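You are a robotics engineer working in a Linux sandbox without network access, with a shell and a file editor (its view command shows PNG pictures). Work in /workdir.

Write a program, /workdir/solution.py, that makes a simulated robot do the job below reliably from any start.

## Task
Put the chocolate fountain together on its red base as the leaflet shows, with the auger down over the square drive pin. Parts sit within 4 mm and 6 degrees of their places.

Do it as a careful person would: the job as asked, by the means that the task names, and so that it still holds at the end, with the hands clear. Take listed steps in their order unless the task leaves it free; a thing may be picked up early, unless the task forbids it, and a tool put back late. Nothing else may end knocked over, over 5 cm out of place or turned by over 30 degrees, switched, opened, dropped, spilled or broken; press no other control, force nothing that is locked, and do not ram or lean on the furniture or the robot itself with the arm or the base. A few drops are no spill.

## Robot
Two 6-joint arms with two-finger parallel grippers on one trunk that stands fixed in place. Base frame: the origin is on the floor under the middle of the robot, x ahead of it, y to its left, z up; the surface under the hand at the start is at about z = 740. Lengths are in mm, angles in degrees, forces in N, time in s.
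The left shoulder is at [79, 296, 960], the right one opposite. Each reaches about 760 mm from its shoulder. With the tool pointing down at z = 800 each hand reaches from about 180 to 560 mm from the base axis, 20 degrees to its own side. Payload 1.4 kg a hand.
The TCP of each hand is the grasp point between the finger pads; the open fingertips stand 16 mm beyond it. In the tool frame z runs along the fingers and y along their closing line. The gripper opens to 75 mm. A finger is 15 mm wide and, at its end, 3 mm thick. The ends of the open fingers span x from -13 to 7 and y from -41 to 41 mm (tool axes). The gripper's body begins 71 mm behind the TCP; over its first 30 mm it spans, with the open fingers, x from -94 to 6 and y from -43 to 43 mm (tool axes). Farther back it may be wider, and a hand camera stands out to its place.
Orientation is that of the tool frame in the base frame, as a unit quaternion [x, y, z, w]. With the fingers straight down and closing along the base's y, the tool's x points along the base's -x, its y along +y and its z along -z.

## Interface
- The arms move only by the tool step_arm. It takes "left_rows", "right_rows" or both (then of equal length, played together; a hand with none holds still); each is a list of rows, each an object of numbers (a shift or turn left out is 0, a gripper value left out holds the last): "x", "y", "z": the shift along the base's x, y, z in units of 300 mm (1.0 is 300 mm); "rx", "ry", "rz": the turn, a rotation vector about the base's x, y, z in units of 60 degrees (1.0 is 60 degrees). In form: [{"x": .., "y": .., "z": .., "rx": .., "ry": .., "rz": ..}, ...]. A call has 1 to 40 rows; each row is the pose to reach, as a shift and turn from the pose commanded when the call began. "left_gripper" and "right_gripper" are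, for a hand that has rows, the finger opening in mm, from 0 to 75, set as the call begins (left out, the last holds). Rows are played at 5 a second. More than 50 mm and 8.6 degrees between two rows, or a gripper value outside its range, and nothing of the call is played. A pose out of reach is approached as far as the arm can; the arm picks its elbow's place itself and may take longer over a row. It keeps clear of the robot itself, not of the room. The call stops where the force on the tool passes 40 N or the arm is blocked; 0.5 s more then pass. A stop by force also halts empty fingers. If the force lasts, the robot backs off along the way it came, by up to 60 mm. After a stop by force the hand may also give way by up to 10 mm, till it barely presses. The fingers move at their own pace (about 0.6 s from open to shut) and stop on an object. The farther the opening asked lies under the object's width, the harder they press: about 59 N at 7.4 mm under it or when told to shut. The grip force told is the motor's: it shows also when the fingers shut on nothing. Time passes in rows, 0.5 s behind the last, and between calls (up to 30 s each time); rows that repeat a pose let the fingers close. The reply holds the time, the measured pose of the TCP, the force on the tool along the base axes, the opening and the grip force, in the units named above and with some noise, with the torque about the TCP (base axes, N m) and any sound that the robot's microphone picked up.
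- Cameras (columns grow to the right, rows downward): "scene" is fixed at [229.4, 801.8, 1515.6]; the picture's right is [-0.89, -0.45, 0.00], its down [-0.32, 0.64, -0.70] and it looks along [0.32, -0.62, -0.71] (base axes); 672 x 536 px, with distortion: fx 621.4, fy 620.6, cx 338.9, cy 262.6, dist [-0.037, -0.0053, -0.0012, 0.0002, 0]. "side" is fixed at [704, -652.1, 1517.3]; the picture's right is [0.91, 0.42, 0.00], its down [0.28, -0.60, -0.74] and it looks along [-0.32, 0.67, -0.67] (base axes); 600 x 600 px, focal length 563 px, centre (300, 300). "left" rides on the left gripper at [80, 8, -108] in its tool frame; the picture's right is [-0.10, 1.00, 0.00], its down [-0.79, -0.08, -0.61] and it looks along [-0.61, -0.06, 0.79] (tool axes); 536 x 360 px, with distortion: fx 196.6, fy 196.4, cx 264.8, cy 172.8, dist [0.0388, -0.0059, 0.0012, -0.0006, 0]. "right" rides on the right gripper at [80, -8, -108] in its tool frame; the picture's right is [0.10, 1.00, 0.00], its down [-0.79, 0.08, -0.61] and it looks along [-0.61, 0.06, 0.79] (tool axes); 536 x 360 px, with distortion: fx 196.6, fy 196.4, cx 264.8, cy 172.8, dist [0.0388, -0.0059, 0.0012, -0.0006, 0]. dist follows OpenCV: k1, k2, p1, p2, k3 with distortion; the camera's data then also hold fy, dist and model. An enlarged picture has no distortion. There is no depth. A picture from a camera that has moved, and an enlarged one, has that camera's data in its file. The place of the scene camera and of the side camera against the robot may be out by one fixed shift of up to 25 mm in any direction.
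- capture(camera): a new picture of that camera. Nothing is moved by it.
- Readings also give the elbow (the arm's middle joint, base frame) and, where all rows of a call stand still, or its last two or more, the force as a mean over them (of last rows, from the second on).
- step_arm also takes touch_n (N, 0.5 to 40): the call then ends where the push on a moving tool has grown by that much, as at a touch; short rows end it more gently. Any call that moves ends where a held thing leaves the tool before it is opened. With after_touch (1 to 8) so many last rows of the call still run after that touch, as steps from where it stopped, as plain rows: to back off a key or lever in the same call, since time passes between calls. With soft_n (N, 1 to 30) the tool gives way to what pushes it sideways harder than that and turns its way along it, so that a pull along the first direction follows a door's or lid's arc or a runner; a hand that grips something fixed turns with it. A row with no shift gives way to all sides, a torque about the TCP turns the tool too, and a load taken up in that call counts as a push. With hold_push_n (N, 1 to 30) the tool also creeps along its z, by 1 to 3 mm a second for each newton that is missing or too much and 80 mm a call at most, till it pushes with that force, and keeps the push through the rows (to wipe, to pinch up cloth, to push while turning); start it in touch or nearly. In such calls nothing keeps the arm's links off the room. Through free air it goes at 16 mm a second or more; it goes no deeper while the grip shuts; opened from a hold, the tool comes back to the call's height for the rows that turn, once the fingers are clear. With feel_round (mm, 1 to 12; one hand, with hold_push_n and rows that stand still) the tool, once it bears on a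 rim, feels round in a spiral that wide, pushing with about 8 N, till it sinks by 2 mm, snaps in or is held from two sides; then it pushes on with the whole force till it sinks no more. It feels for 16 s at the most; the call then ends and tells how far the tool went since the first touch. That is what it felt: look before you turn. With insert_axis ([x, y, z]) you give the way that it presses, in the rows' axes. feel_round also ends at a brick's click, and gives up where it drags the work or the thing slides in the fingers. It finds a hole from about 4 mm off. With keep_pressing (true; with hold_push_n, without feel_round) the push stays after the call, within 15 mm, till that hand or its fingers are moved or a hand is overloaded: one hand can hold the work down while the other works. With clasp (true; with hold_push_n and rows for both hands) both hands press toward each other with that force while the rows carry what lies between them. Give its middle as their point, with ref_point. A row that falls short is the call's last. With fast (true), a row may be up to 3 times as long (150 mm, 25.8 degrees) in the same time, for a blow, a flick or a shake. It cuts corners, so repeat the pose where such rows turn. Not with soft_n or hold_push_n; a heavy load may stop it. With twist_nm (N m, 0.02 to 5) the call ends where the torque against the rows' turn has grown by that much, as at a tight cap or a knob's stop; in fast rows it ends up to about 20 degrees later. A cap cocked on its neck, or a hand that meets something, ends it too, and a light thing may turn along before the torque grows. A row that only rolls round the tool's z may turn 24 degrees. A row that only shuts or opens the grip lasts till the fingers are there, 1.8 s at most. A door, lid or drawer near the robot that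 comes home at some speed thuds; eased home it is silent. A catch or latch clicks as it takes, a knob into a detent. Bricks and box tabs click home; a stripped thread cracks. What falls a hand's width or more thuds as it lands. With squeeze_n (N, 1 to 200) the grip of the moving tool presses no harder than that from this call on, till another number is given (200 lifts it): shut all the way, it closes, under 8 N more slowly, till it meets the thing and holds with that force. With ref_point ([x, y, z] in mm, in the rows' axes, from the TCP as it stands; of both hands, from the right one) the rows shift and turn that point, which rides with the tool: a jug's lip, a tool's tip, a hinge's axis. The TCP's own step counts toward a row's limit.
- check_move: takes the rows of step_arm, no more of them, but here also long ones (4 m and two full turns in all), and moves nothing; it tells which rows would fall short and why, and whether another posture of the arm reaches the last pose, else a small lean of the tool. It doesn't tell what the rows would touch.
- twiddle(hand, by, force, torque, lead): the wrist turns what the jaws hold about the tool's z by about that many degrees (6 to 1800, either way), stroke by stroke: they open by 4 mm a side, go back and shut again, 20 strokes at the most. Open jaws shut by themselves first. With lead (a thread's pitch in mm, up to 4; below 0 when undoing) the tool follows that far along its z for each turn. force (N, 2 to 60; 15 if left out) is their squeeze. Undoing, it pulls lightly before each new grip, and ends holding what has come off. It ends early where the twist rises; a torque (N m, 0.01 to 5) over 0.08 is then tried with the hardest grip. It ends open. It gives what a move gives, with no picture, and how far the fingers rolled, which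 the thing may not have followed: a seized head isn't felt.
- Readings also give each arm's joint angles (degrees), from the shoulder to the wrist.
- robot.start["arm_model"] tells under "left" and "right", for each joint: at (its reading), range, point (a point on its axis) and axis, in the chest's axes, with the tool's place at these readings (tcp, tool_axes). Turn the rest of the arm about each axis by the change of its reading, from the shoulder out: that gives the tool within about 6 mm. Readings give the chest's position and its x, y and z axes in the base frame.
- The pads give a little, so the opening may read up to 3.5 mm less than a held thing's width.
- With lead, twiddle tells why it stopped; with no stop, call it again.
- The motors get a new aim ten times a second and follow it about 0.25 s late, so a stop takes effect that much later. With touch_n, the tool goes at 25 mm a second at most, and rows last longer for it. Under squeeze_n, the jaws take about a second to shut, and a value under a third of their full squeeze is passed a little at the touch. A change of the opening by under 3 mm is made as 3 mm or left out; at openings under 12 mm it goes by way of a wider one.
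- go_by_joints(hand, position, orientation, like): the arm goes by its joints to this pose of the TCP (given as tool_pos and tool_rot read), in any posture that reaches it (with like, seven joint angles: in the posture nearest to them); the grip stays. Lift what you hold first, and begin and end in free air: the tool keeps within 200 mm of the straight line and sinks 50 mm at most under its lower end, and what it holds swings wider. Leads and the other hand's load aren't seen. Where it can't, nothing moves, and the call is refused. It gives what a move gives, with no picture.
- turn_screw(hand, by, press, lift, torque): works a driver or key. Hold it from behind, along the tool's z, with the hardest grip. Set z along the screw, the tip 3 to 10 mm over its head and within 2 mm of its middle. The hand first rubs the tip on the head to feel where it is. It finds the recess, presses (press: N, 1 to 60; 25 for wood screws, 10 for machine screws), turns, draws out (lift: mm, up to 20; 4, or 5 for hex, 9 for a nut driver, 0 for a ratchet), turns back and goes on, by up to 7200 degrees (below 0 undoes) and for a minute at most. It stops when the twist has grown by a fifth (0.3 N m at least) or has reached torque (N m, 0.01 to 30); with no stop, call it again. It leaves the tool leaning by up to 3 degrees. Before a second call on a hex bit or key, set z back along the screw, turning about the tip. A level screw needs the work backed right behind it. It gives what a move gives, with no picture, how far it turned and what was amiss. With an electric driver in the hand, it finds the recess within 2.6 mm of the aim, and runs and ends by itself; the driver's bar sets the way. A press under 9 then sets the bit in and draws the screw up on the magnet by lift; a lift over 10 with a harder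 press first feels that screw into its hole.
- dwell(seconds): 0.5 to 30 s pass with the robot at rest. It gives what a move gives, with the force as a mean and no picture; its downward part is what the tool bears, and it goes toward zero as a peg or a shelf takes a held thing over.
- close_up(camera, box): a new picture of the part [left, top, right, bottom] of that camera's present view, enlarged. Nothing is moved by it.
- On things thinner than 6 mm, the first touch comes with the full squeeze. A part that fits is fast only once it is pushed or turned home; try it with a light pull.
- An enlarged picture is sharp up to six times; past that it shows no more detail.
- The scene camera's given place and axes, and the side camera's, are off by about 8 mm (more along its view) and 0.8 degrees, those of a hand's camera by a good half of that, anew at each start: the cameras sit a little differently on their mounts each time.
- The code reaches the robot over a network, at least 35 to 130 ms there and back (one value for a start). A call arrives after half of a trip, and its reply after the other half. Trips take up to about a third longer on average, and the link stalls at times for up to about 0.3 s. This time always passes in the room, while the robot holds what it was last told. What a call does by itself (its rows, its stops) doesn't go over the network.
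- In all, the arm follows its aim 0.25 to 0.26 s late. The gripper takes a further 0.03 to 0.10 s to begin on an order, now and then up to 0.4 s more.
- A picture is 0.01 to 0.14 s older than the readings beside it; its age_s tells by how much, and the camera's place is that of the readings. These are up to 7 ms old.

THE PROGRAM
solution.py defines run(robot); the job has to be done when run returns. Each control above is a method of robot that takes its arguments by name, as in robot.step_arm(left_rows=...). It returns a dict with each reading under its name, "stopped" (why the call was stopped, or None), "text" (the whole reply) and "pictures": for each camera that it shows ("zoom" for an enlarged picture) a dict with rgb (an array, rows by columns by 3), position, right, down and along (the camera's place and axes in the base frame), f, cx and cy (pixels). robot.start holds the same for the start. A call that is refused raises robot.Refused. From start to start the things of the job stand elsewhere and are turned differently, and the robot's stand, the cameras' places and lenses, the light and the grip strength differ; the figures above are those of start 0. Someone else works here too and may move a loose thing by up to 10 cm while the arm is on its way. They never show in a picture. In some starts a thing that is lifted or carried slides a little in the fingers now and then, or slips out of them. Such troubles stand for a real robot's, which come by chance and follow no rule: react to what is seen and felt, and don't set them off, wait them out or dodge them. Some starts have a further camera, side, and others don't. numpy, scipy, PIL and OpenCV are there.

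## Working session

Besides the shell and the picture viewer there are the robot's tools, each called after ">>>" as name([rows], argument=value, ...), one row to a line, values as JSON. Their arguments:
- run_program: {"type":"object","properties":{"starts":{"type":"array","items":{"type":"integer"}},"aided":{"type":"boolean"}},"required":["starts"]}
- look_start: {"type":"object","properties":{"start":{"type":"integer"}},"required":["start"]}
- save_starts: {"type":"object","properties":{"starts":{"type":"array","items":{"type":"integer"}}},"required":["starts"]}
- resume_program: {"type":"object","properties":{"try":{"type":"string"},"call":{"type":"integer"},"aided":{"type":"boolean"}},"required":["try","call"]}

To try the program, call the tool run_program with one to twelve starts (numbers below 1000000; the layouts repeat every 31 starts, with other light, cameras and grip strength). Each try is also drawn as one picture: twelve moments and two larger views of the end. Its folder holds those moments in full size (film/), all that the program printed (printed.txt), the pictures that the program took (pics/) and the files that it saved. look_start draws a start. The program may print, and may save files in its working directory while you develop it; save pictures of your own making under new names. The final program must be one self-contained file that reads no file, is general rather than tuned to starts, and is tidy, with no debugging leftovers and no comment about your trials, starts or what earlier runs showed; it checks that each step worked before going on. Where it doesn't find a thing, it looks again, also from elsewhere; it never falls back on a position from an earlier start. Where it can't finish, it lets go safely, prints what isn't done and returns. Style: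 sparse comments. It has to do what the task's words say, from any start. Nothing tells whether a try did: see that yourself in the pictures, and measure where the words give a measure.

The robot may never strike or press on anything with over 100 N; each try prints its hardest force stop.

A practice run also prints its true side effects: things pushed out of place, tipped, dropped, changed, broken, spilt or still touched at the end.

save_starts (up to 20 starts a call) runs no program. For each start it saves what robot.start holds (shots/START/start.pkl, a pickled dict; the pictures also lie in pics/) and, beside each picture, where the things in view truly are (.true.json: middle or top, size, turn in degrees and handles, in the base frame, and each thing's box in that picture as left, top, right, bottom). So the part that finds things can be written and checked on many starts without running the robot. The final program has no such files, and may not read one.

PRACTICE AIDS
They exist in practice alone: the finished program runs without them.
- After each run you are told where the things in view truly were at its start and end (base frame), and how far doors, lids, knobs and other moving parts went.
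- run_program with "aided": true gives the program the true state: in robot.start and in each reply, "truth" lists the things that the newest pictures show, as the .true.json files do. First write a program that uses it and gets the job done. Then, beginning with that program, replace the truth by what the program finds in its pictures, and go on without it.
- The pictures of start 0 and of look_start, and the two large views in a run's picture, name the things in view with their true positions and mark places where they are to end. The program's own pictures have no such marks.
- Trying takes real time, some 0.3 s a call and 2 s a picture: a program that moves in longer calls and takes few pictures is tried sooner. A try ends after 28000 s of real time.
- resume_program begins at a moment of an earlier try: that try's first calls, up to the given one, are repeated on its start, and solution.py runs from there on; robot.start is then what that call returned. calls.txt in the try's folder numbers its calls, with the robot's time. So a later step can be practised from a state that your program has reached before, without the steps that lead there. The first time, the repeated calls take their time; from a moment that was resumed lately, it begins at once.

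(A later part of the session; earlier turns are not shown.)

```bash
cd /workdir; cat dev/p6_cell.py
```

```text
# ---------------------------------------------------------------- seeing

class Trouble(Exception):
    """A step didn't work out. weight: how much it counts towards giving up."""

    def __init__(self, what, weight=1):
        super().__init__(what)
        self.weight = weight


ORIGIN = np.zeros(3)
LOOSE = ('base', 'leaflet', 'bowl', 'large tier', 'small tier', 'peg block', 'auger', 'long tube', 'short tube', 'crown')
# a ring on the top face (radius, height) and the range of its redness
PAINT = {'base': (42, 70, 0.3, 1.0), 'peg block': (24, 12, 0.08, 0.35)}
LEAST_SUPPORT = {'base': 0.3, 'peg block': 0.4, 'leaflet': 0.56}
ON_PEG = frame(t=12 * UP), doubt((0.7, 0.7, 0.3), (0.8, 0.8, 0))


def read_pose(reply, hand):
    return frame(Rotation.from_quat(reply[f'{hand}_tool_rot']).as_matrix(), reply[f'{hand}_tool_pos'])


def ring(radius, z, count=16):
    angles = np.arange(count) * 2 * np.pi / count
    return np.c_[radius * np.cos(angles), radius * np.sin(angles), z + 0 * angles]


def painted(view, name, T):
    """Whether the thing's colour shows at its pose T in the camera's frame."""
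    if name not in PAINT:
        return True
    radius, z, low, high = PAINT[name]
    return low < view.redness(carry(T, ring(radius, z))) < high


def on_table(name, shift, degrees):
    return doubt((shift, shift, 0.2), (0.1, 0.1, degrees * bool(SHAPES[name].period)))


def convincing(fit, share):
    """The more a fit would change, the better it has to be."""
    if fit is None:
        return False
    bold = np.clip((fit.news - 6) / 8, 0, 1)
    return fit.support > 0.36 + 0.12 * bold and share > 0.5 * bold and fit.strain < 5 and fit.count > 30


def other_hand(hand):
    return HANDS[1 - HANDS.index(hand)]


class Eyes:
    """The cameras, and what the robot believes of itself and of the things on the table."""

    def __init__(self, robot):
        self.robot, self.belief = robot, Belief()
        self.lens = {camera: View(picture) for camera, picture in robot.start['pictures'].items()}
        self.fixed = [camera for camera in self.lens if camera not in HANDS]
        self.read = {hand: read_pose(robot.start, hand) for hand in HANDS}
        self.mount, self.opening, self.held, self.last_seen = {}, {}, dict.fromkeys(HANDS), {}
        self.known, self.missed, self.unspun = set(), set(), set()
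        for camera in self.fixed:
            view = self.lens[camera]
            self.belief.put(f'{camera} camera', None, frame(view.R, view.p), doubt(19, 0.7))
        for hand, play in zip(HANDS, (2, 12)):
            self.mount[hand] = inverse(self.read[hand]) @ frame(self.lens[hand].R, self.lens[hand].p)
            self.belief.put(f'{hand} stand', None, frame(t=MOUNT[hand]), doubt((play, play, 12), 0.3))
            self.belief.put(f'{hand} joints', f'{hand} stand', np.eye(4), doubt(1.5 * DEG, 3))
            self.belief.put(hand, f'{hand} joints', np.eye(4), doubt(3, 1))
            self.belief.put(f'{hand} camera', hand, self.mount[hand], doubt(4, 0.5))
        self.take_in(robot.start)
        for hand in HANDS:
            self.belief.P = narrowed(self.belief.P, self.belief.relative(None, hand, ORIGIN)[1][:3], 10)

    def take_in(self, reply):
        for hand in HANDS:
            self.opening[hand] = reply[f'{hand}_opening']
            self.track(hand, read_pose(reply, hand))

    def track(self, hand, T):
        step = inverse(self.read[hand]) @ T
        way = length(step[:3, 3]) + 3 * length(turn_vector(step[:3, :3])) / DEG
        self.belief.loosen(hand, doubt(0.5, 0.11) * way / 100 + doubt(0.2, 0.04) * min(way / 3, 1))
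        self.read[hand] = T
        self.belief.nominal[f'{hand} joints'] = moved(T, -MOUNT[hand])
        self.belief.basis[f'{hand} joints'] = Posture(hand, T).screws()

    def pose(self, name):
        return self.belief.pose(name)

    def place(self, name):
        return self.pose(name)[:3, 3]

    def error(self, hand):
        return inverse(self.read[hand]) @ self.pose(hand)

    def balls(self, hand, extra=None):
        return Space(hand, self.error(hand), {}).balls(self.pose(hand), extra)

    def root(self, name):
        """The lowest thing of the stack that this one is part of."""
        parent = self.belief.parent.get(name)
        return self.root(parent) if parent in SHAPES else name

    def family(self, name):
        return {other for other in SHAPES if self.root(other) == name}

    def lose(self, name):
        """Counts the thing, and what stands on it, as lost."""
        self.last_seen[name] = self.place(name)
        if self.belief.parent[name] is not None:
            self.belief.put(name, None, frame(t=self.place(name)), on_table(name, 0, 0))
        self.known -= self.family(name)
        self.missed.discard(name)

    def slide(self, hand, shift, degrees):
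        """Allows for the held part to have slid between the finger pads."""
        name = self.held[hand]
        to_part = adjoint(inverse(self.belief.local(name)))
        self.belief.loosen(name, to_part @ doubt((shift, 0.4, shift), (0.6, degrees, 0.6)) @ to_part.T)

    def screens(self, camera):
        """All that may hide something from the camera, by name, in the camera's frame."""
        to_camera = inverse(self.pose(f'{camera} camera'))
        screens = {name: [(SHAPES[name], *split(to_camera @ self.pose(name)))] for name in self.known}
        screens['stand'] = [(solid, *split(to_camera)) for solid in STAND]
        for hand in HANDS:
            blocks = hand_blocks(round(self.opening[hand]))
            screens[hand] = [(block, *split(to_camera @ self.pose(hand))) for block in blocks]
            if hand != camera:
                screens[hand].append(carry_balls(to_camera, self.balls(hand)))
        return screens

    def snap(self, camera, names=()):
        """A new picture, enlarged on the named things."""
        lens, corners = self.lens[camera], []
        for name in names:
            shape = SHAPES[name]
            T, spread = self.belief.expect(f'{camera} camera', name, shape.middle)
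            points = carry(T, shape.edges(-T[:3, 3] @ T[:3, :3], 8)[0])
            margin = 3 + min(9 + 3 * np.sqrt(spread[0, 0] + spread[1, 1]), 45) * lens.f / length(points).mean()
            uv = lens.pixels(points[points[:, 2] > 15])
            corners += [uv - margin, uv + margin]
        corners = np.clip(np.vstack(corners or [[0, 0], lens.size]), 0, lens.size)
        share = max((np.ptp(corners, axis=0) / lens.size).max(), 1 / 6) if len(corners) else 1
        if share > 0.9:
            return View(self.robot.capture(camera=camera)['pictures'][camera])
        size = lens.size * share
        low = np.clip((corners.min(0) + corners.max(0) - size) / 2, 0, lens.size - size)
        return View(self.robot.close_up(camera=camera, box=np.r_[low, low + size].tolist())['pictures']['zoom'])

    def share_seen(self, camera, view, name, screens):
        shape = SHAPES[name]
        T = inverse(self.pose(f'{camera} camera')) @ self.pose(name)
        middle = T[:3, :3] @ shape.middle + T[:3, 3]
        if middle[2] < 30 or shape.size * view.f / length(middle) < 11:
            return 0.0
        points = carry(T, shape.edges(-T[:3, 3] @ T[:3, :3], shape.size / 8)[0])
        seen = points[view.shows(points)]
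        return (~hidden(seen, [s for other in screens if other != name for s in screens[other]])).sum() / len(points)

    def match(self, camera, view, name, screens, pinned=False):
        """Fits the thing's outline. pinned: its place in the picture is known better than the filter has it."""
        shape = SHAPES[name]
        T, spread = self.belief.expect(f'{camera} camera', name, shape.middle)
        if pinned:
            ray = unit(T[:3, :3] @ shape.middle + T[:3, 3])
            spread = narrowed(spread, np.pad(skew(ray), ((0, 0), (0, 3))), 2 + shape.size / 30)
        others = [s for other in screens if other != name for s in screens[other]]
        fit = locate(view, shape, *split(T), spread, others, name in self.unspun)
        if fit is not None and fit.count:
            fit.news = np.linalg.slogdet(np.eye(6) + fit.information @ spread)[1] / 2
            return fit
        return None

    def recognise(self, camera, view, name, screens, share):
        """Fits the thing where it is expected, or else where a nudge or a slide in the fingers may have put it."""
        fit, root = self.match(camera, view, name, screens), self.root(name)
        in_hand = name == self.held.get(camera)
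        if in_hand or share > 0.6 and not convincing(fit, share) and self.belief.parent[root] is None:
            before = self.belief.P.copy()
            if in_hand:
                self.slide(camera, 4, 5)
            else:
                self.belief.loosen(root, on_table(root, 6, 5))
            wider = self.match(camera, view, name, screens)
            if convincing(wider, share) and wider.support > 0.5 and (
                    fit is None or fit.strain > 3.5 or wider.support > fit.support + 0.06):
                DBG.log('WIDER', name, fit and (round(fit.support, 2), round(fit.strain, 1)), round(wider.support, 2))  #D
                return wider
            self.belief.P = before
        return fit

    def accept(self, camera, view, name, fit):
        if name in self.unspun:
            T = inverse(self.pose(f'{camera} camera')) @ self.pose(name)
            self.belief.spin(name, turn_vector(T[:3, :3].T @ fit.R)[2])
            self.unspun.discard(name)
        self.belief.fuse(f'{camera} camera', name, SHAPES[name], fit, view.f)

    def study(self, camera, view):
        """Fits all known things in the picture, the largest first. Gives those that are there."""
        DBG.keep(self, camera, view)  #D
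        if camera in HANDS:
            self.track(camera, frame(view.R, view.p) @ inverse(self.mount[camera]))
        eye, seen, absent = self.place(f'{camera} camera'), set(), set()
        for name in sorted(self.known, key=lambda n: length(self.place(n) - eye) / min(SHAPES[n].size, 100)):
            screens = self.screens(camera)
            share = self.share_seen(camera, view, name, screens)
            fit = self.recognise(camera, view, name, screens, share) if share > 0.15 else None
            if convincing(fit, share):
                self.accept(camera, view, name, fit)
                seen.add(name)
            elif fit is not None and share > 0.55 and fit.support < 0.28 and fit.count > 40:
                absent.add(name)
            fit and DBG.fit(self, camera, view, name, fit, share, name in seen)  #D
        DBG.picture(self, camera, view)  #D
        self.missed |= {self.root(name) for name in absent - set(self.held.values())}
        self.missed -= {self.root(name) for name in seen}
        return seen

    def look(self, *shots):
        """Takes and studies a picture for each (camera, names) that can show one of the names. Gives what was seen."""
        self.take_in(self.robot.dwell(seconds=0.5))
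        views = []
        for camera, names in shots:
            lens, screens = copy.copy(self.lens[camera]), self.screens(camera)
            lens.f, lens.centre, lens.size = 6 * lens.f, 6 * lens.centre, 6 * lens.size
            shown = [name for name in names if self.share_seen(camera, lens, name, screens) > 0.15]
            if shown or not names:
                views.append((camera, self.snap(camera, shown)))
        seen = set().union(*[self.study(camera, view) for camera, view in views])
        self.missed -= {self.root(name) for name in seen}
        return seen

    def calibrate_fingers(self, hand):
        """Finds how the hand's camera sits, from the fingers' outline."""
        wire, view = finger_wire(self.opening[hand]), self.snap(hand)
        T, spread = self.belief.expect(f'{hand} camera', hand, wire.middle)
        fit = locate(view, wire, *split(T), spread, [])
        DBG.log('fingers', hand, fit and round(fit.support, 2))  #D
        if fit is not None and fit.support > 0.55:
            self.belief.fuse(f'{hand} camera', hand, wire, fit, view.f)
            return True
        return False

    def vacant(self, camera, name, T):
        """Whether the thing could stand at T and be seen there, for all that is known."""
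        middle = carry(T, SHAPES[name].middle[None])
        core = 0.7 * getattr(SHAPES[name], 'radius', 35)
        if any(SOLIDS[other].distance(carry(inverse(self.pose(other)), middle))[0] < core for other in self.known):
            return False
        middle = carry(inverse(self.pose(f'{camera} camera')), middle)
        return not hidden(middle, self.screens(camera).get('leaflet', []))[0]

    def candidates(self, camera, view, name, z, near):
        """The likeliest poses of a thing that stands at height z."""
        shape, eye = SHAPES[name], self.pose(f'{camera} camera')
        step = 10.0 if name == 'leaflet' else 3.0
        xs, ys = np.arange(500 if name == 'leaflet' else 170, 980, step), np.arange(-480, 780, step)
        angles = np.arange(-30, 31, 5) * DEG if name == 'leaflet' else np.arange(6) * shape.period / 6
        turns = about_z(np.unique(angles))
        screens = [s for other, group in self.screens(camera).items() if other not in SHAPES for s in group]
        score, which = scan(view, split(eye), shape, xs, ys, z, screens, turns)
        if near is not None:
            score[np.hypot(xs[:, None] - near[0], ys - near[1]) < 130] *= 1.4
        peaks = np.argwhere((score == cv2.dilate(score, np.ones((11, 11)))) & (score > 0.05))
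        found = [(score[i, j], frame(turns[which[i, j]], [xs[i], ys[j], z])) for i, j in peaks]
        found = [(s, T) for s, T in sorted(found, key=lambda c: -c[0])[:40]
                 if self.vacant(camera, name, T) and painted(view, name, inverse(eye) @ T)]
        return [T for s, T in found[:3] if s > 0.55 * found[0][0]]

    def find(self, camera, view, name):
        """Searches the picture for a lost thing, and checks each find in an enlarged picture."""
        mark = next((rider for rider in ('bowl', 'auger') if self.belief.parent.get(rider) == name), name)
        rise, spread, finds = 0 if mark == name else self.belief.local(mark)[2, 3], on_table(name, 300, 6), []
        if 'auger' in self.family(name):
            self.unspun |= self.family(name) & {'auger', 'peg block'}
        for T in self.candidates(camera, view, mark, TABLE_Z + rise, self.last_seen.get(name)):
            self.belief.put(name, None, moved(T, -rise * UP), spread)
            close, screens = self.snap(camera, [mark]), self.screens(camera)
            DBG.keep(self, camera, close, mark)  #D
            fit = self.match(camera, close, mark, screens, True)
            good = fit and fit.support > LEAST_SUPPORT.get(mark, 0.48) and painted(close, mark, frame(fit.R, fit.t))
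            if good and self.share_seen(camera, close, mark, screens) > 0.45:
                finds.append((fit, close, T))
            DBG.log('candidate', camera, name, T[:2, 3], fit and round(fit.support, 2), good, len(finds))  #D
            fit and DBG.fit(self, camera, close, mark, fit, 1, good)  #D
            DBG.picture(self, camera, close)  #D
            if finds and finds[-1][0].support > 0.68:
                break
        if finds:
            fit, close, T = max(finds, key=lambda f: f[0].support)
            self.belief.put(name, None, moved(T, -rise * UP), spread)
            self.accept(camera, close, mark, fit)
            self.known |= self.family(name) - {'pin'}

    def find_on(self, camera, name, support, pose, spread):
        """Looks for a lost thing at one place, on top of another."""
        last = self.last_seen.get(name)
        self.belief.put(name, support, pose, spread)
        self.known.add(name)
        self.unspun |= {name} & {'auger'}
        if name not in self.look((camera, [name])):
            self.lose(name)
            self.last_seen[name] = last


# ---------------------------------------------------------------- moving

PARKED = (45, 250)
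GIVE = np.r_[3.5, 3.5, np.inf, np.array([1.3, 1.3, 2]) * DEG]


def apart(A, B):
    """The shift and the turn, along the base's axes, from pose B to pose A."""
    return np.r_[A[:3, 3] - B[:3, 3], turn_vector(A[:3, :3] @ B[:3, :3].T)]


def stepped(T, step):
    return frame(turn(step[3:]) @ T[:3, :3], T[:3, 3] + step[:3])


class Arms(Eyes):
    """Moves the arms by true poses. The joints are soft: the stretch from reading to command sets the force."""

    def __init__(self, robot):
        super().__init__(robot)
        self.command, self.rest = dict(self.read), {hand: np.zeros(6) for hand in HANDS}
        self.wanted = list(LOOSE)

    def lost(self):
        return [name for name in self.wanted if name not in self.known]

    def things(self):
        return {name: self.pose(name) for name in self.known - set(self.held.values())}

    def space(self, hand, shared=True):
        other = other_hand(hand)
        others = self.balls(other, self.load(other)) if shared else None
        return Space(hand, self.error(hand), self.things(), others, 150 * bool(self.lost()))

    def spaces(self):
        return [self.space(hand, False) for hand in HANDS]

    def load(self, hand):
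        """Balls round the fingers and what they hold, in the tool's frame."""
        balls, name = finger_balls(self.opening[hand]), self.held[hand]
        return balls if name is None else np.vstack([balls, carry_balls(self.belief.local(name), SOLIDS[name].balls())])

    def holding(self, hand, T):
        """The tool pose that brings the held part to T."""
        return T @ inverse(self.belief.local(self.held[hand]))

    def reading(self, hand, T):
        """What the motors will read with the tool truly at T."""
        guess = T @ inverse(self.error(hand))
        error = Posture(hand, guess).screws() @ self.belief.x[self.belief.slot[f'{hand} joints']]
        true = self.pose(f'{hand} stand') @ moved(guess, -MOUNT[hand]) @ frame(turn(error[3:]), error[:3])
        return T @ inverse(true @ self.belief.local(hand)) @ guess

    def stretch(self, hand):
        return apart(self.command[hand], self.read[hand])

    def play(self, hand, poses, **options):
        """Moves the hand through the poses. Gives why it was stopped, if it was."""
        poses, start, stopped = [self.reading(hand, T) for T in poses], self.read[hand], None
        while poses and not stopped:
            batch, poses = poses[:40], poses[40:]
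            steps = np.array([apart(T, start) for T in batch])
            rows = [dict(zip(('x', 'y', 'z', 'rx', 'ry', 'rz'), row))
                    for row in (steps / np.repeat([300, 60 * DEG], 3)).tolist()]
            reply = self.robot.step_arm(**{f'{hand}_rows': rows}, **options)
            self.take_in(reply)
            DBG.move(self, hand, start, batch, options, reply)  #D
            stopped = reply['stopped'] or ('out of reach' if 'out of reach' in reply['text'] else None)
            start = batch[-1]
            self.command[hand] = self.read[hand] if stopped else stepped(self.command[hand], steps[-1])
        name = self.held[hand]
        if name and (self.opening[hand] < PARTS[name].width / 2 or 'left the tool' in (stopped or '')):
            self.held[hand] = None
            self.lose(name)
            raise Trouble(f'the {name} slipped out of the {hand} hand')
        return stopped

    def shift(self, hand, goal, pace=20, **options):
        return self.play(hand, sweep(hand, self.pose(hand), goal, pace), **options)

    def steer(self, hand, goal, point=ORIGIN, within=(0.5, 1.5), tries=6, **options):
        """In free air, corrects until the point of the tool is at its goal, level and upright within the given mm."""
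        for _ in range(tries):
            now = self.pose(hand)
            miss = (carry(goal, point[None]) - carry(now, point[None]))[0]
            square = length(apart(goal, now)[3:]) < 0.5 * DEG + 0.5 * DEG * within[0]
            if abs(miss[2]) < within[1]:
                if square and length(miss[:2]) < within[0]:
                    break
                miss[2] = 0
            R = (now if square else goal)[:3, :3]
            if self.shift(hand, frame(R, carry(now, point[None])[0] + miss - R @ point), **options):
                break
        self.rest[hand] = self.stretch(hand)

    def nudge(self, hand, goal):
        """A step towards the goal for a hand that may be hemmed in: it strains only lightly sideways."""
        now, strained = self.pose(hand), self.stretch(hand) - self.rest[hand]
        return self.shift(hand, stepped(now, np.clip(strained + apart(goal, now), -GIVE, GIVE) - strained), touch_n=15)

    def press(self, hand, depth):
        """Sets the command that far under the reading."""
        self.shift(hand, moved(self.pose(hand), -UP * (depth + self.stretch(hand)[2])))

    def hoist(self, hand, rise):
        """Lifts the hand straight up in short steps."""
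        start = self.pose(hand)
        for _ in range(int(rise / 10) + 4):
            height = self.place(hand)[2] - start[2, 3]
            if height > rise - 4:
                return
            self.shift(hand, moved(start, UP * (height + 12)), 8)
        raise Trouble(f'the {hand} hand does not come up')

    def travel(self, hand, goal):
        route = plan_route(self.space(hand), self.pose(hand), goal, self.load(hand), 22 if self.held[hand] else 32)
        if route is None:
            raise Trouble(f'no free way for the {hand} arm')
        DBG.route(self, hand, route)  #D
        stopped = self.play(hand, route)
        if stopped:
            raise Trouble(f'the {hand} arm was stopped: {stopped}')
        if length(self.stretch(hand)[:3]) > 15:
            self.command[hand] = self.read[hand]

    def grip(self, hand, opening):
        self.play(hand, [self.pose(hand)] * 5, **{f'{hand}_gripper': float(min(opening, WIDE_OPEN))})

    def park(self, hand, bearing=PARKED[0], reach=PARKED[1]):
        bearing *= DEG * SIDE[hand]
        goal = frame(aim(bearing, 35 * DEG), MOUNT[hand] + [reach * np.cos(bearing), reach * np.sin(bearing), 70])
        if length(goal[:3, 3] - self.place(hand)) > 30:
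            self.travel(hand, goal)

    def withdraw(self, hand):
        """Takes the hand out of any tight spot: straight up with a part, open and backwards without."""
        if not self.held[hand] and self.opening[hand] < WIDE_OPEN - 5:
            self.grip(hand, WIDE_OPEN)
        ways = [(0, 24)] if self.held[hand] else [(back / 2, up / 2) for back, up in sorted(WAYS_IN)]
        for _ in range(9):
            poses = np.array([backed_off(self.pose(hand), *way) for way in [(0, 0)] + ways])
            gaps, slacks = self.space(hand).check(poses, self.load(hand))
            scores = np.where(slacks > 0, np.minimum(gaps, 16), -np.inf)[1:]
            if gaps[0] > 17 or scores.max() < min(gaps[0] - 2, 6) and not self.held[hand] or np.isinf(scores.max()):
                return
            if self.held[hand]:
                self.hoist(hand, 24)
            elif self.shift(hand, poses[1 + scores.argmax()], touch_n=20):
                return

    def view_from(self, hand, point, distance, elevation, room=40, skip=0, busy=np.zeros((0, 4))):
        """Brings the hand's camera to bear on the point, clear of the busy balls. Gives whether there was a way."""
        def in_sight(T):
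            eye = carry(T, CAMERA_AT[None])[0]
            screens = [carry_balls(frame(t=-eye), np.vstack([self.balls(other_hand(hand)), busy]))]
            screens += [(SHAPES[name], *split(moved(self.pose(name), -eye))) for name in self.known & {'leaflet'}]
            return hidden(point + np.array(box((-25, 25), (-25, 25), (-25, 25))) - eye, screens).mean() < 0.2

        space = self.space(hand)
        space.others = np.vstack([space.others, busy])
        poses = [T for T in lookouts(space, point, distance, elevation, room) if in_sight(T)]
        for T in (poses[skip:] + poses[:skip])[:4]:
            if plan_route(self.space(hand), self.pose(hand), T, self.load(hand), 32) is not None:
                self.travel(hand, T)
                return True
        return False
```

```bash
cd /workdir; cat dev/p5_plan.py dev/p4_belief.py
```

```text
# ---------------------------------------------------------------- planning

# tips: height of the fingertips on the part; width: across the grip; tilts: least, best and most tilt of the hand;
# support: what it sits on; seat, mouth, over: height of its foot above the table when it sits, when the close fit
# begins, and when it just clears the fountain
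Part = namedtuple('Part', 'tips width tilts support seat mouth over')
PARTS = {
    'bowl': Part(5.8, 28, (15, 30, 40), 'base', 70, 92, 110),
    'auger': Part(62, 26, (45, 55, 88), 'pin', 92, 110, 110),
    'long tube': Part(65, 36, (45, 52, 80), 'bowl', 74, 92, 238),
    'large tier': Part(28, 44, (40, 50, 60), 'long tube', 114, 155.4, 238),
    'short tube': Part(45, 36, (35, 48, 70), 'long tube', 165, 179, 238),
    'small tier': Part(24, 44, (30, 45, 60), 'short tube', 189, 221.2, 241),
    'crown': Part(12, 56, (30, 45, 55), 'short tube', 229, 241, 241),
}
TIP = np.array([6.5, 0, 16])
WAYS_IN = ((60, 50), (25, 70), (80, 20))
HOVER = 35
Plan = namedtuple('Plan', 'score hand grip standoff')
NO_PLAN = Plan(-np.inf, None, None, None)


class Space:
    """What one arm has to keep clear of. Tool poses are true ones; error leads from the read pose to them.

    Up to the height unknown above the table, there may be things whose places aren't known.
    """

    def __init__(self, hand, error, things, others=None, unknown=0):
        self.hand, self.things, self.others, self.unknown = hand, things, others, unknown
        self.undo = inverse(error)

    def among(self, things):
        other = copy.copy(self)
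        other.things = things
        return other

    def without(self, *names):
        return self.among({name: T for name, T in self.things.items() if name not in names})

    def gap(self, balls, table=True):
        centres, radii = balls[..., :3], balls[..., 3]
        low = centres[..., 2] - radii - TABLE_Z * table
        gaps = np.maximum(low - self.unknown * (centres[..., 0] > 150), np.minimum(low, 16)) + radii
        for solid in STAND:
            gaps = np.minimum(gaps, solid.distance(centres))
        for name, T in self.things.items():
            local = (centres - T[:3, 3]) @ T[:3, :3]
            gaps = np.minimum(gaps, SOLIDS[name].distance(local))
            if name == 'leaflet':
                gaps = np.minimum(gaps, 110 - local[..., 0])
        if self.others is not None:
            apart = cdist(centres.reshape(-1, 3), self.others[:, :3]) - self.others[:, 3]
            gaps = np.minimum(gaps, apart.min(1).reshape(gaps.shape) - 15)
        return (gaps - radii).min(-1)

    def posture(self, T):
        return Posture(self.hand, T @ self.undo)

    def balls(self, T, extra=None):
        balls = hand_balls(self.hand) if extra is None else np.vstack([hand_balls(self.hand), extra])
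        posture = self.posture(T)
        arm = carry_balls(frame(t=carry(T, WRIST[None])[..., 0, :] - posture.wrist), posture.balls())
        return np.concatenate([carry_balls(T, balls), arm], -2)

    def check(self, T, extra=None):
        """The least gap to anything, and the joints' room to their limits in degrees."""
        return self.gap(self.balls(T, extra)), self.posture(T).slack / DEG


def about_z(angles):
    angles = np.asarray(angles)
    return Rotation.from_rotvec(angles.reshape(-1, 1) * UP).as_matrix().reshape(angles.shape + (3, 3))


def grips(name, spins, tilts):
    """Tool poses in the part's frame, with the part's axis across the ends of the finger pads."""
    R = aim(spins, tilts)
    tip, ahead = R @ TIP, np.cross(R[..., 1], UP)
    beyond = np.interp(tilts, [0, 45 * DEG], [-5, 2.5]) - dot(tip, ahead)
    return frame(R, (PARTS[name].tips - tip[..., 2:]) * UP + beyond[..., None] * ahead)


def backed_off(T, back, up):
    return moved(T, up * UP - back * unit(np.cross(T[..., :3, 1], UP)))


def comfort(gap, slack):
    """Zero for a roomy pose, lower for a tight one, minus infinity for one that can't be had."""
    score = -(np.maximum(28 - gap, 0) / 10) ** 2 - (np.maximum(20 - slack, 0) / 10) ** 2
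    return np.where((gap > 6) & (slack > 1), score, -np.inf)


def strain(space, T):
    angles = space.posture(T).angles
    return (angles[..., 4] / (35 * DEG)) ** 2 + (angles[..., 5] / (90 * DEG)) ** 2


def seat_scores(space, foot, rise, T):
    """Rates tool poses T that hold a part at foot, for the way down by rise and the retreat."""
    scores = np.full(T.shape[:-2], -np.inf)
    keep = space.posture(T).slack > 0
    if keep.any():
        T = T[keep]
        poses = np.stack([T, moved(T, UP * rise / 2), moved(T, UP * rise), backed_off(T, *WAYS_IN[1])])
        gap, slack = space.check(poses)
        under = [name for name, pose in space.things.items() if length(pose[:2, 3] - foot[:2]) < 15]
        gap = np.minimum(gap, space.without(*under).gap(carry_balls(poses, finger_balls(WIDE_OPEN)), False))
        scores[keep] = comfort(gap.min(0), slack.min(0)) - strain(space, T)
    return scores


class Grips:
    """The grips that one hand can take on a part where it stands, with their scores."""

    def __init__(self, space, name, least_tilt):
        self.space, self.name, self.pose = space.without(name), name, space.things[name]
        _, best, most = PARTS[name].tilts
        self.tilts = np.arange(least_tilt, most + 1, 4) * DEG
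        self.grips = grips(name, np.arange(0, 360, 7.5)[:, None] * DEG, self.tilts)
        self.scores = np.full(self.grips.shape[:2] + (len(WAYS_IN),), -np.inf)
        keep = space.posture(self.pose @ self.grips).slack > 0
        T, fingers = self.pose @ self.grips[keep], finger_balls(WIDE_OPEN)
        for k, (back, up) in enumerate(WAYS_IN if keep.any() else ()):
            poses = np.stack([T, moved(T, HOVER * UP), backed_off(T, back / 2, up / 2), backed_off(T, back, up)])
            gap, slack = space.check(poses)
            gap = np.minimum(gap, self.space.gap(carry_balls(poses, fingers), False) + 3)
            gap[-1] = np.minimum(gap[-1], space.gap(carry_balls(poses[-1], fingers)) + 5)
            self.scores[keep, k] = comfort(gap.min(0), slack.min(0)) - strain(space, T) - 0.2 * k
        self.scores -= (((self.tilts / DEG - best) / 25) ** 2)[:, None]

    def best(self, foot, rise):
        """The best of them for bringing the part down at foot."""
        if not np.isfinite(self.scores).any():
            return NO_PLAN
        if self.name == 'auger':
            pin = self.space.things.get('pin', np.eye(4))[:3, :3]
            there = np.max([seat_scores(self.space, foot, rise, frame(pin @ quarter, foot) @ self.grips)
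                            for quarter in about_z(np.arange(4) * np.pi / 2)], 0)
        else:
            there = seat_scores(self.space, foot, rise, moved(self.grips[::2], foot)).max(0)
        scores = self.scores + there[..., None]
        i, j, k = np.unravel_index(scores.argmax(), scores.shape)
        return Plan(scores.max(), self.space.hand, self.grips[i, j], WAYS_IN[k])


def plan_fitting(spaces, things, name):
    """The best hand and grip to take the part to the fountain, once those before it are there."""
    part, base = PARTS[name], things['base'][:3, 3]
    earlier = itertools.takewhile(lambda other: other != name, PARTS)
    things = {**things, **{other: frame(t=base + UP * PARTS[other].seat) for other in earlier}}
    return max((Grips(space.among(things), name, part.tilts[0]).best(base + UP * part.seat, part.over - part.seat + HOVER)
                for space in spaces), key=lambda plan: plan.score)


def free_spots(spaces, things, name, corners):
    """Free places on the table between the corners, with scores for their room and for fitting the part from there."""
    grid = np.array(box(np.arange(200, 800, 40), np.arange(-350, 650, 40), [TABLE_Z]))
    sides = ConvexHull(corners).equations
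    grid = grid[(grid[:, :2] @ sides[:, :2].T + sides[:, 2]).max(1) < 0]
    grid = np.vstack([grid, np.c_[corners, np.full(len(corners), TABLE_Z)]])
    gaps = spaces[0].among(things).without(name).gap(carry_balls(frame(t=grid), SOLIDS[name].balls()), False)
    spots = []
    for spot, gap in zip(grid[gaps > 18], gaps[gaps > 18]):
        onward = plan_fitting(spaces, {**things, name: frame(t=spot)}, name).score if 'base' in things else 0
        spots.append((spot, max(onward, -30) - (max(45 - gap, 0) / 15) ** 2))
    return spots


def plan_relay(spaces, things, name, spots):
    """The best grip to move the part to one of the spots. Its score is that of the harder of the two carries."""
    best, options = NO_PLAN, [Grips(space.among(things), name, 14) for space in spaces]
    for spot, onward in sorted(spots, key=lambda s: -s[1]):
        for option in options if onward > best.score else ():
            plan = option.best(spot, HOVER)
            best = max(best, plan._replace(score=min(plan.score, onward)), key=lambda p: p.score)
    return best


def sweep(hand, start, goal, pace):
    """Poses from start to goal, swinging round the arm's first joint."""
    a, b = bearing_from(MOUNT[hand], np.array([start, goal])[:, :3, 3])
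    A, B = (frame(turn(-UP * angle)) @ moved(T, -MOUNT[hand]) for angle, T in ((a, start), (b, goal)))
    shift, twist = B[:3, 3] - A[:3, 3], turn_vector(B[:3, :3] @ A[:3, :3].T)
    far = np.hypot(length(shift), (b - a) * max(A[0, 3], B[0, 3]))
    count = int(max(far / pace, (abs(b - a) + length(twist)) / (5.5 * DEG))) + 1
    share = np.arange(1, count + 1)[:, None] / count
    return frame(about_z(a + share[:, 0] * (b - a)), MOUNT[hand]) @ frame(
        Rotation.from_rotvec(share * twist).as_matrix() @ A[:3, :3], A[:3, 3] + share * shift)


def waypoints(hand, ends):
    """Tool poses above the two ends and nearer to the arm, then some strewn round the ends at random."""
    bearings, radii = bearing_from(MOUNT[hand], ends[:, :3, 3]), length((ends[:, :3, 3] - MOUNT[hand])[:, :2])
    axes, heights = about_z(-bearings) @ ends[:, :3, :3], ends[:, 2, 3] - MOUNT[hand][2]
    poses = [frame(turn(UP * bearings[k]), MOUNT[hand]) @ frame(axes[posed], [reach, 0, heights.max() + rise])
             for k in (0, 1) for posed in (k, 1 - k) for rise in (0, 45, 90, 140, 200, 270)
             for reach in {radii[k], max(radii.min() - 90, 260), max(radii.min() - 200, 260)}]
    random = np.random.default_rng(0)
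    for T, size in itertools.product(ends, np.geomspace(25, 140, 60)):
        shift = random.normal(size=3) * size
        poses.append(frame(turn(random.normal(size=3) * size / 9 * DEG) @ T[:3, :3],
                           T[:3, 3] + [*shift[:2], abs(shift[2]) + size / 2]))
    return np.array(poses)


def plan_route(space, start, goal, extra, pace):
    """A short and roomy way between two tool poses, or None. Legs are checked once a shortest way uses them."""
    def toll(gap, slack):
        return (np.maximum(45 - gap, 0) / 10) ** 2 + (np.maximum(10 - slack, 0) / 4) ** 2

    nodes = np.concatenate([[start, goal], waypoints(space.hand, np.array([start, goal]))])
    gaps, slacks = space.check(nodes, extra)
    keep = (gaps > 17) & (slacks > 4) | (np.arange(len(nodes)) < 2)
    nodes, gaps, slacks = nodes[keep], gaps[keep], slacks[keep]
    costs = cdist(nodes[:, :3, 3], nodes[:, :3, 3]) / pace + toll(gaps, slacks) + 2
    legs, checked = {}, np.full(costs.shape, np.inf)
    while True:
        total, before = dijkstra(costs if len(legs) < 600 else checked, indices=0, return_predecessors=True)
        if not np.isfinite(total[1]):
            return None
        way = [(before[1], 1)]
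        while way[0][0]:
            way.insert(0, (before[way[0][0]], way[0][0]))
        if all(leg in legs for leg in way):
            return np.concatenate([legs[leg] for leg in way])
        for i, j in set(way) - set(legs):
            legs[i, j] = sweep(space.hand, nodes[i], nodes[j], pace)
            gap, slack = space.check(legs[i, j], extra)
            free = gap.min() > min(17, gaps[i], gaps[j]) - 2 and slack.min() > min(3, slacks[i], slacks[j]) - 1
            costs[i, j] = checked[i, j] = len(gap) + toll(gap, slack).sum() + 2 if free else np.inf


def lookouts(space, point, distance, elevation, room):
    """Tool poses that have the point in the free half of the hand camera's picture, the best first."""
    ahead = bearing_from(MOUNT[space.hand], point)
    swing, far, pitch = (values.ravel() for values in np.meshgrid(
        np.arange(-75, 76, 15), distance * np.array([0.8, 1, 1.2, 1.45, 1.8]), elevation + np.arange(-10, 31, 10)))
    bearing = ahead + swing * DEG
    R = aim(bearing, np.maximum(70 - pitch, 8) * DEG)
    T = frame(R, point - far[:, None] * aim(bearing, (90 - pitch) * DEG)[..., 2] - R @ CAMERA_AT)
    gap, slack = space.check(T, finger_balls(WIDE_OPEN))
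    cost = (swing / 50) ** 2 + (np.log(far / distance) / 0.3) ** 2 + ((pitch - elevation) / 20) ** 2
    return [T[k] for k in np.argsort(cost) if gap[k] > room and slack[k] > 8]


# ---------------------------------------------------------------- the filter

def inverse(T):
    return np.linalg.inv(T)


def adjoint(T):
    R, t = split(T)
    return np.block([[R, skew(t) @ R], [0 * R, R]])


def doubt(shift, degrees):
    """A covariance from standard deviations of shift and turn."""
    return np.diag(np.r_[np.ones(3) * shift, np.ones(3) * degrees * DEG] ** 2)


def narrowed(spread, rates, sigma):
    """The covariance once rates @ state is known to within sigma."""
    cross = spread @ rates.T
    return spread - cross @ np.linalg.solve(rates @ cross + sigma ** 2 * np.eye(len(rates)), cross.T)


class Belief:
    """A Kalman filter over a tree of frames. A frame's error is a shift and a turn along its own axes."""

    def __init__(self):
        self.parent, self.nominal, self.basis, self.slot = {}, {}, {}, {}
        self.x, self.P = np.zeros(0), np.zeros((0, 0))

    def put(self, name, parent, pose, spread):
        if name not in self.slot:
            self.slot[name] = slice(len(self.x), len(self.x) + 6)
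            self.x, self.P = np.pad(self.x, (0, 6)), np.pad(self.P, (0, 6))
        slot = self.slot[name]
        self.parent[name], self.nominal[name], self.basis[name] = parent, pose, np.eye(6)
        self.x[slot] = self.P[slot] = self.P[:, slot] = 0
        self.loosen(name, spread)

    def loosen(self, name, spread):
        self.P[self.slot[name], self.slot[name]] += spread

    def spin(self, name, angle):
        """Turns the frame about its z axis under what stands on it, and leaves that turn in doubt."""
        slot, R = self.slot[name], turn(UP * angle)
        back = adjoint(frame(R.T))
        self.nominal[name] = self.nominal[name] @ frame(R)
        for child in [other for other, parent in self.parent.items() if parent == name]:
            self.nominal[child] = frame(R.T) @ self.nominal[child]
        self.x[slot], self.P[slot] = back @ self.x[slot], back @ self.P[slot]
        self.P[:, slot] = self.P[:, slot] @ back.T
        self.loosen(name, doubt(0, (0, 0, 8)))

    def local(self, name):
        error = self.basis[name] @ self.x[self.slot[name]]
        return self.nominal[name] @ frame(turn(error[3:]), error[:3])

    def pose(self, name):
        return np.eye(4) if name is None else self.pose(self.parent[name]) @ self.local(name)

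    def rates(self, name):
        rates = np.zeros((6, len(self.x)))
        while name is not None:
            rates[:, self.slot[name]] = adjoint(self.pose(name)) @ self.basis[name]
            name = self.parent[name]
        return rates

    def relative(self, viewer, name, point):
        """The frame as the viewer has it, and how a point of it shifts and turns with the state."""
        A, B = self.pose(viewer), self.pose(name)
        at = frame(A[:3, :3], B[:3, :3] @ point + B[:3, 3])
        return inverse(A) @ B, adjoint(inverse(at)) @ (self.rates(name) - self.rates(viewer))

    def expect(self, viewer, name, point):
        T, rates = self.relative(viewer, name, point)
        return T, rates @ self.P @ rates.T

    def fuse(self, camera, name, shape, fit, focal):
        middle = fit.R @ shape.middle + fit.t
        pixel = length(middle) / focal
        floor = doubt(0.12 + 0.15 * pixel, 0.15 + (0.06 + 0.15 * pixel) / shape.size / DEG)
        floor[:3, :3] += np.outer(middle, middle) * (0.001 + (0.1 + 0.2 * pixel) / shape.size) ** 2
        soften = np.linalg.inv(np.eye(6) + fit.information @ floor)
        firmness, start = soften @ fit.information, self.x.copy()
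        for _ in range(3):
            T, rates = self.relative(camera, name, shape.middle)
            pull = soften @ fit.pull + firmness @ (difference(shape, fit.R, fit.t, *split(T)) + rates @ (self.x - start))
            gain = self.P @ rates.T @ np.linalg.inv(np.eye(6) + firmness @ rates @ self.P @ rates.T)
            self.x = start + gain @ pull
        self.P = self.P - gain @ firmness @ rates @ self.P
        self.P = (self.P + self.P.T) / 2
```

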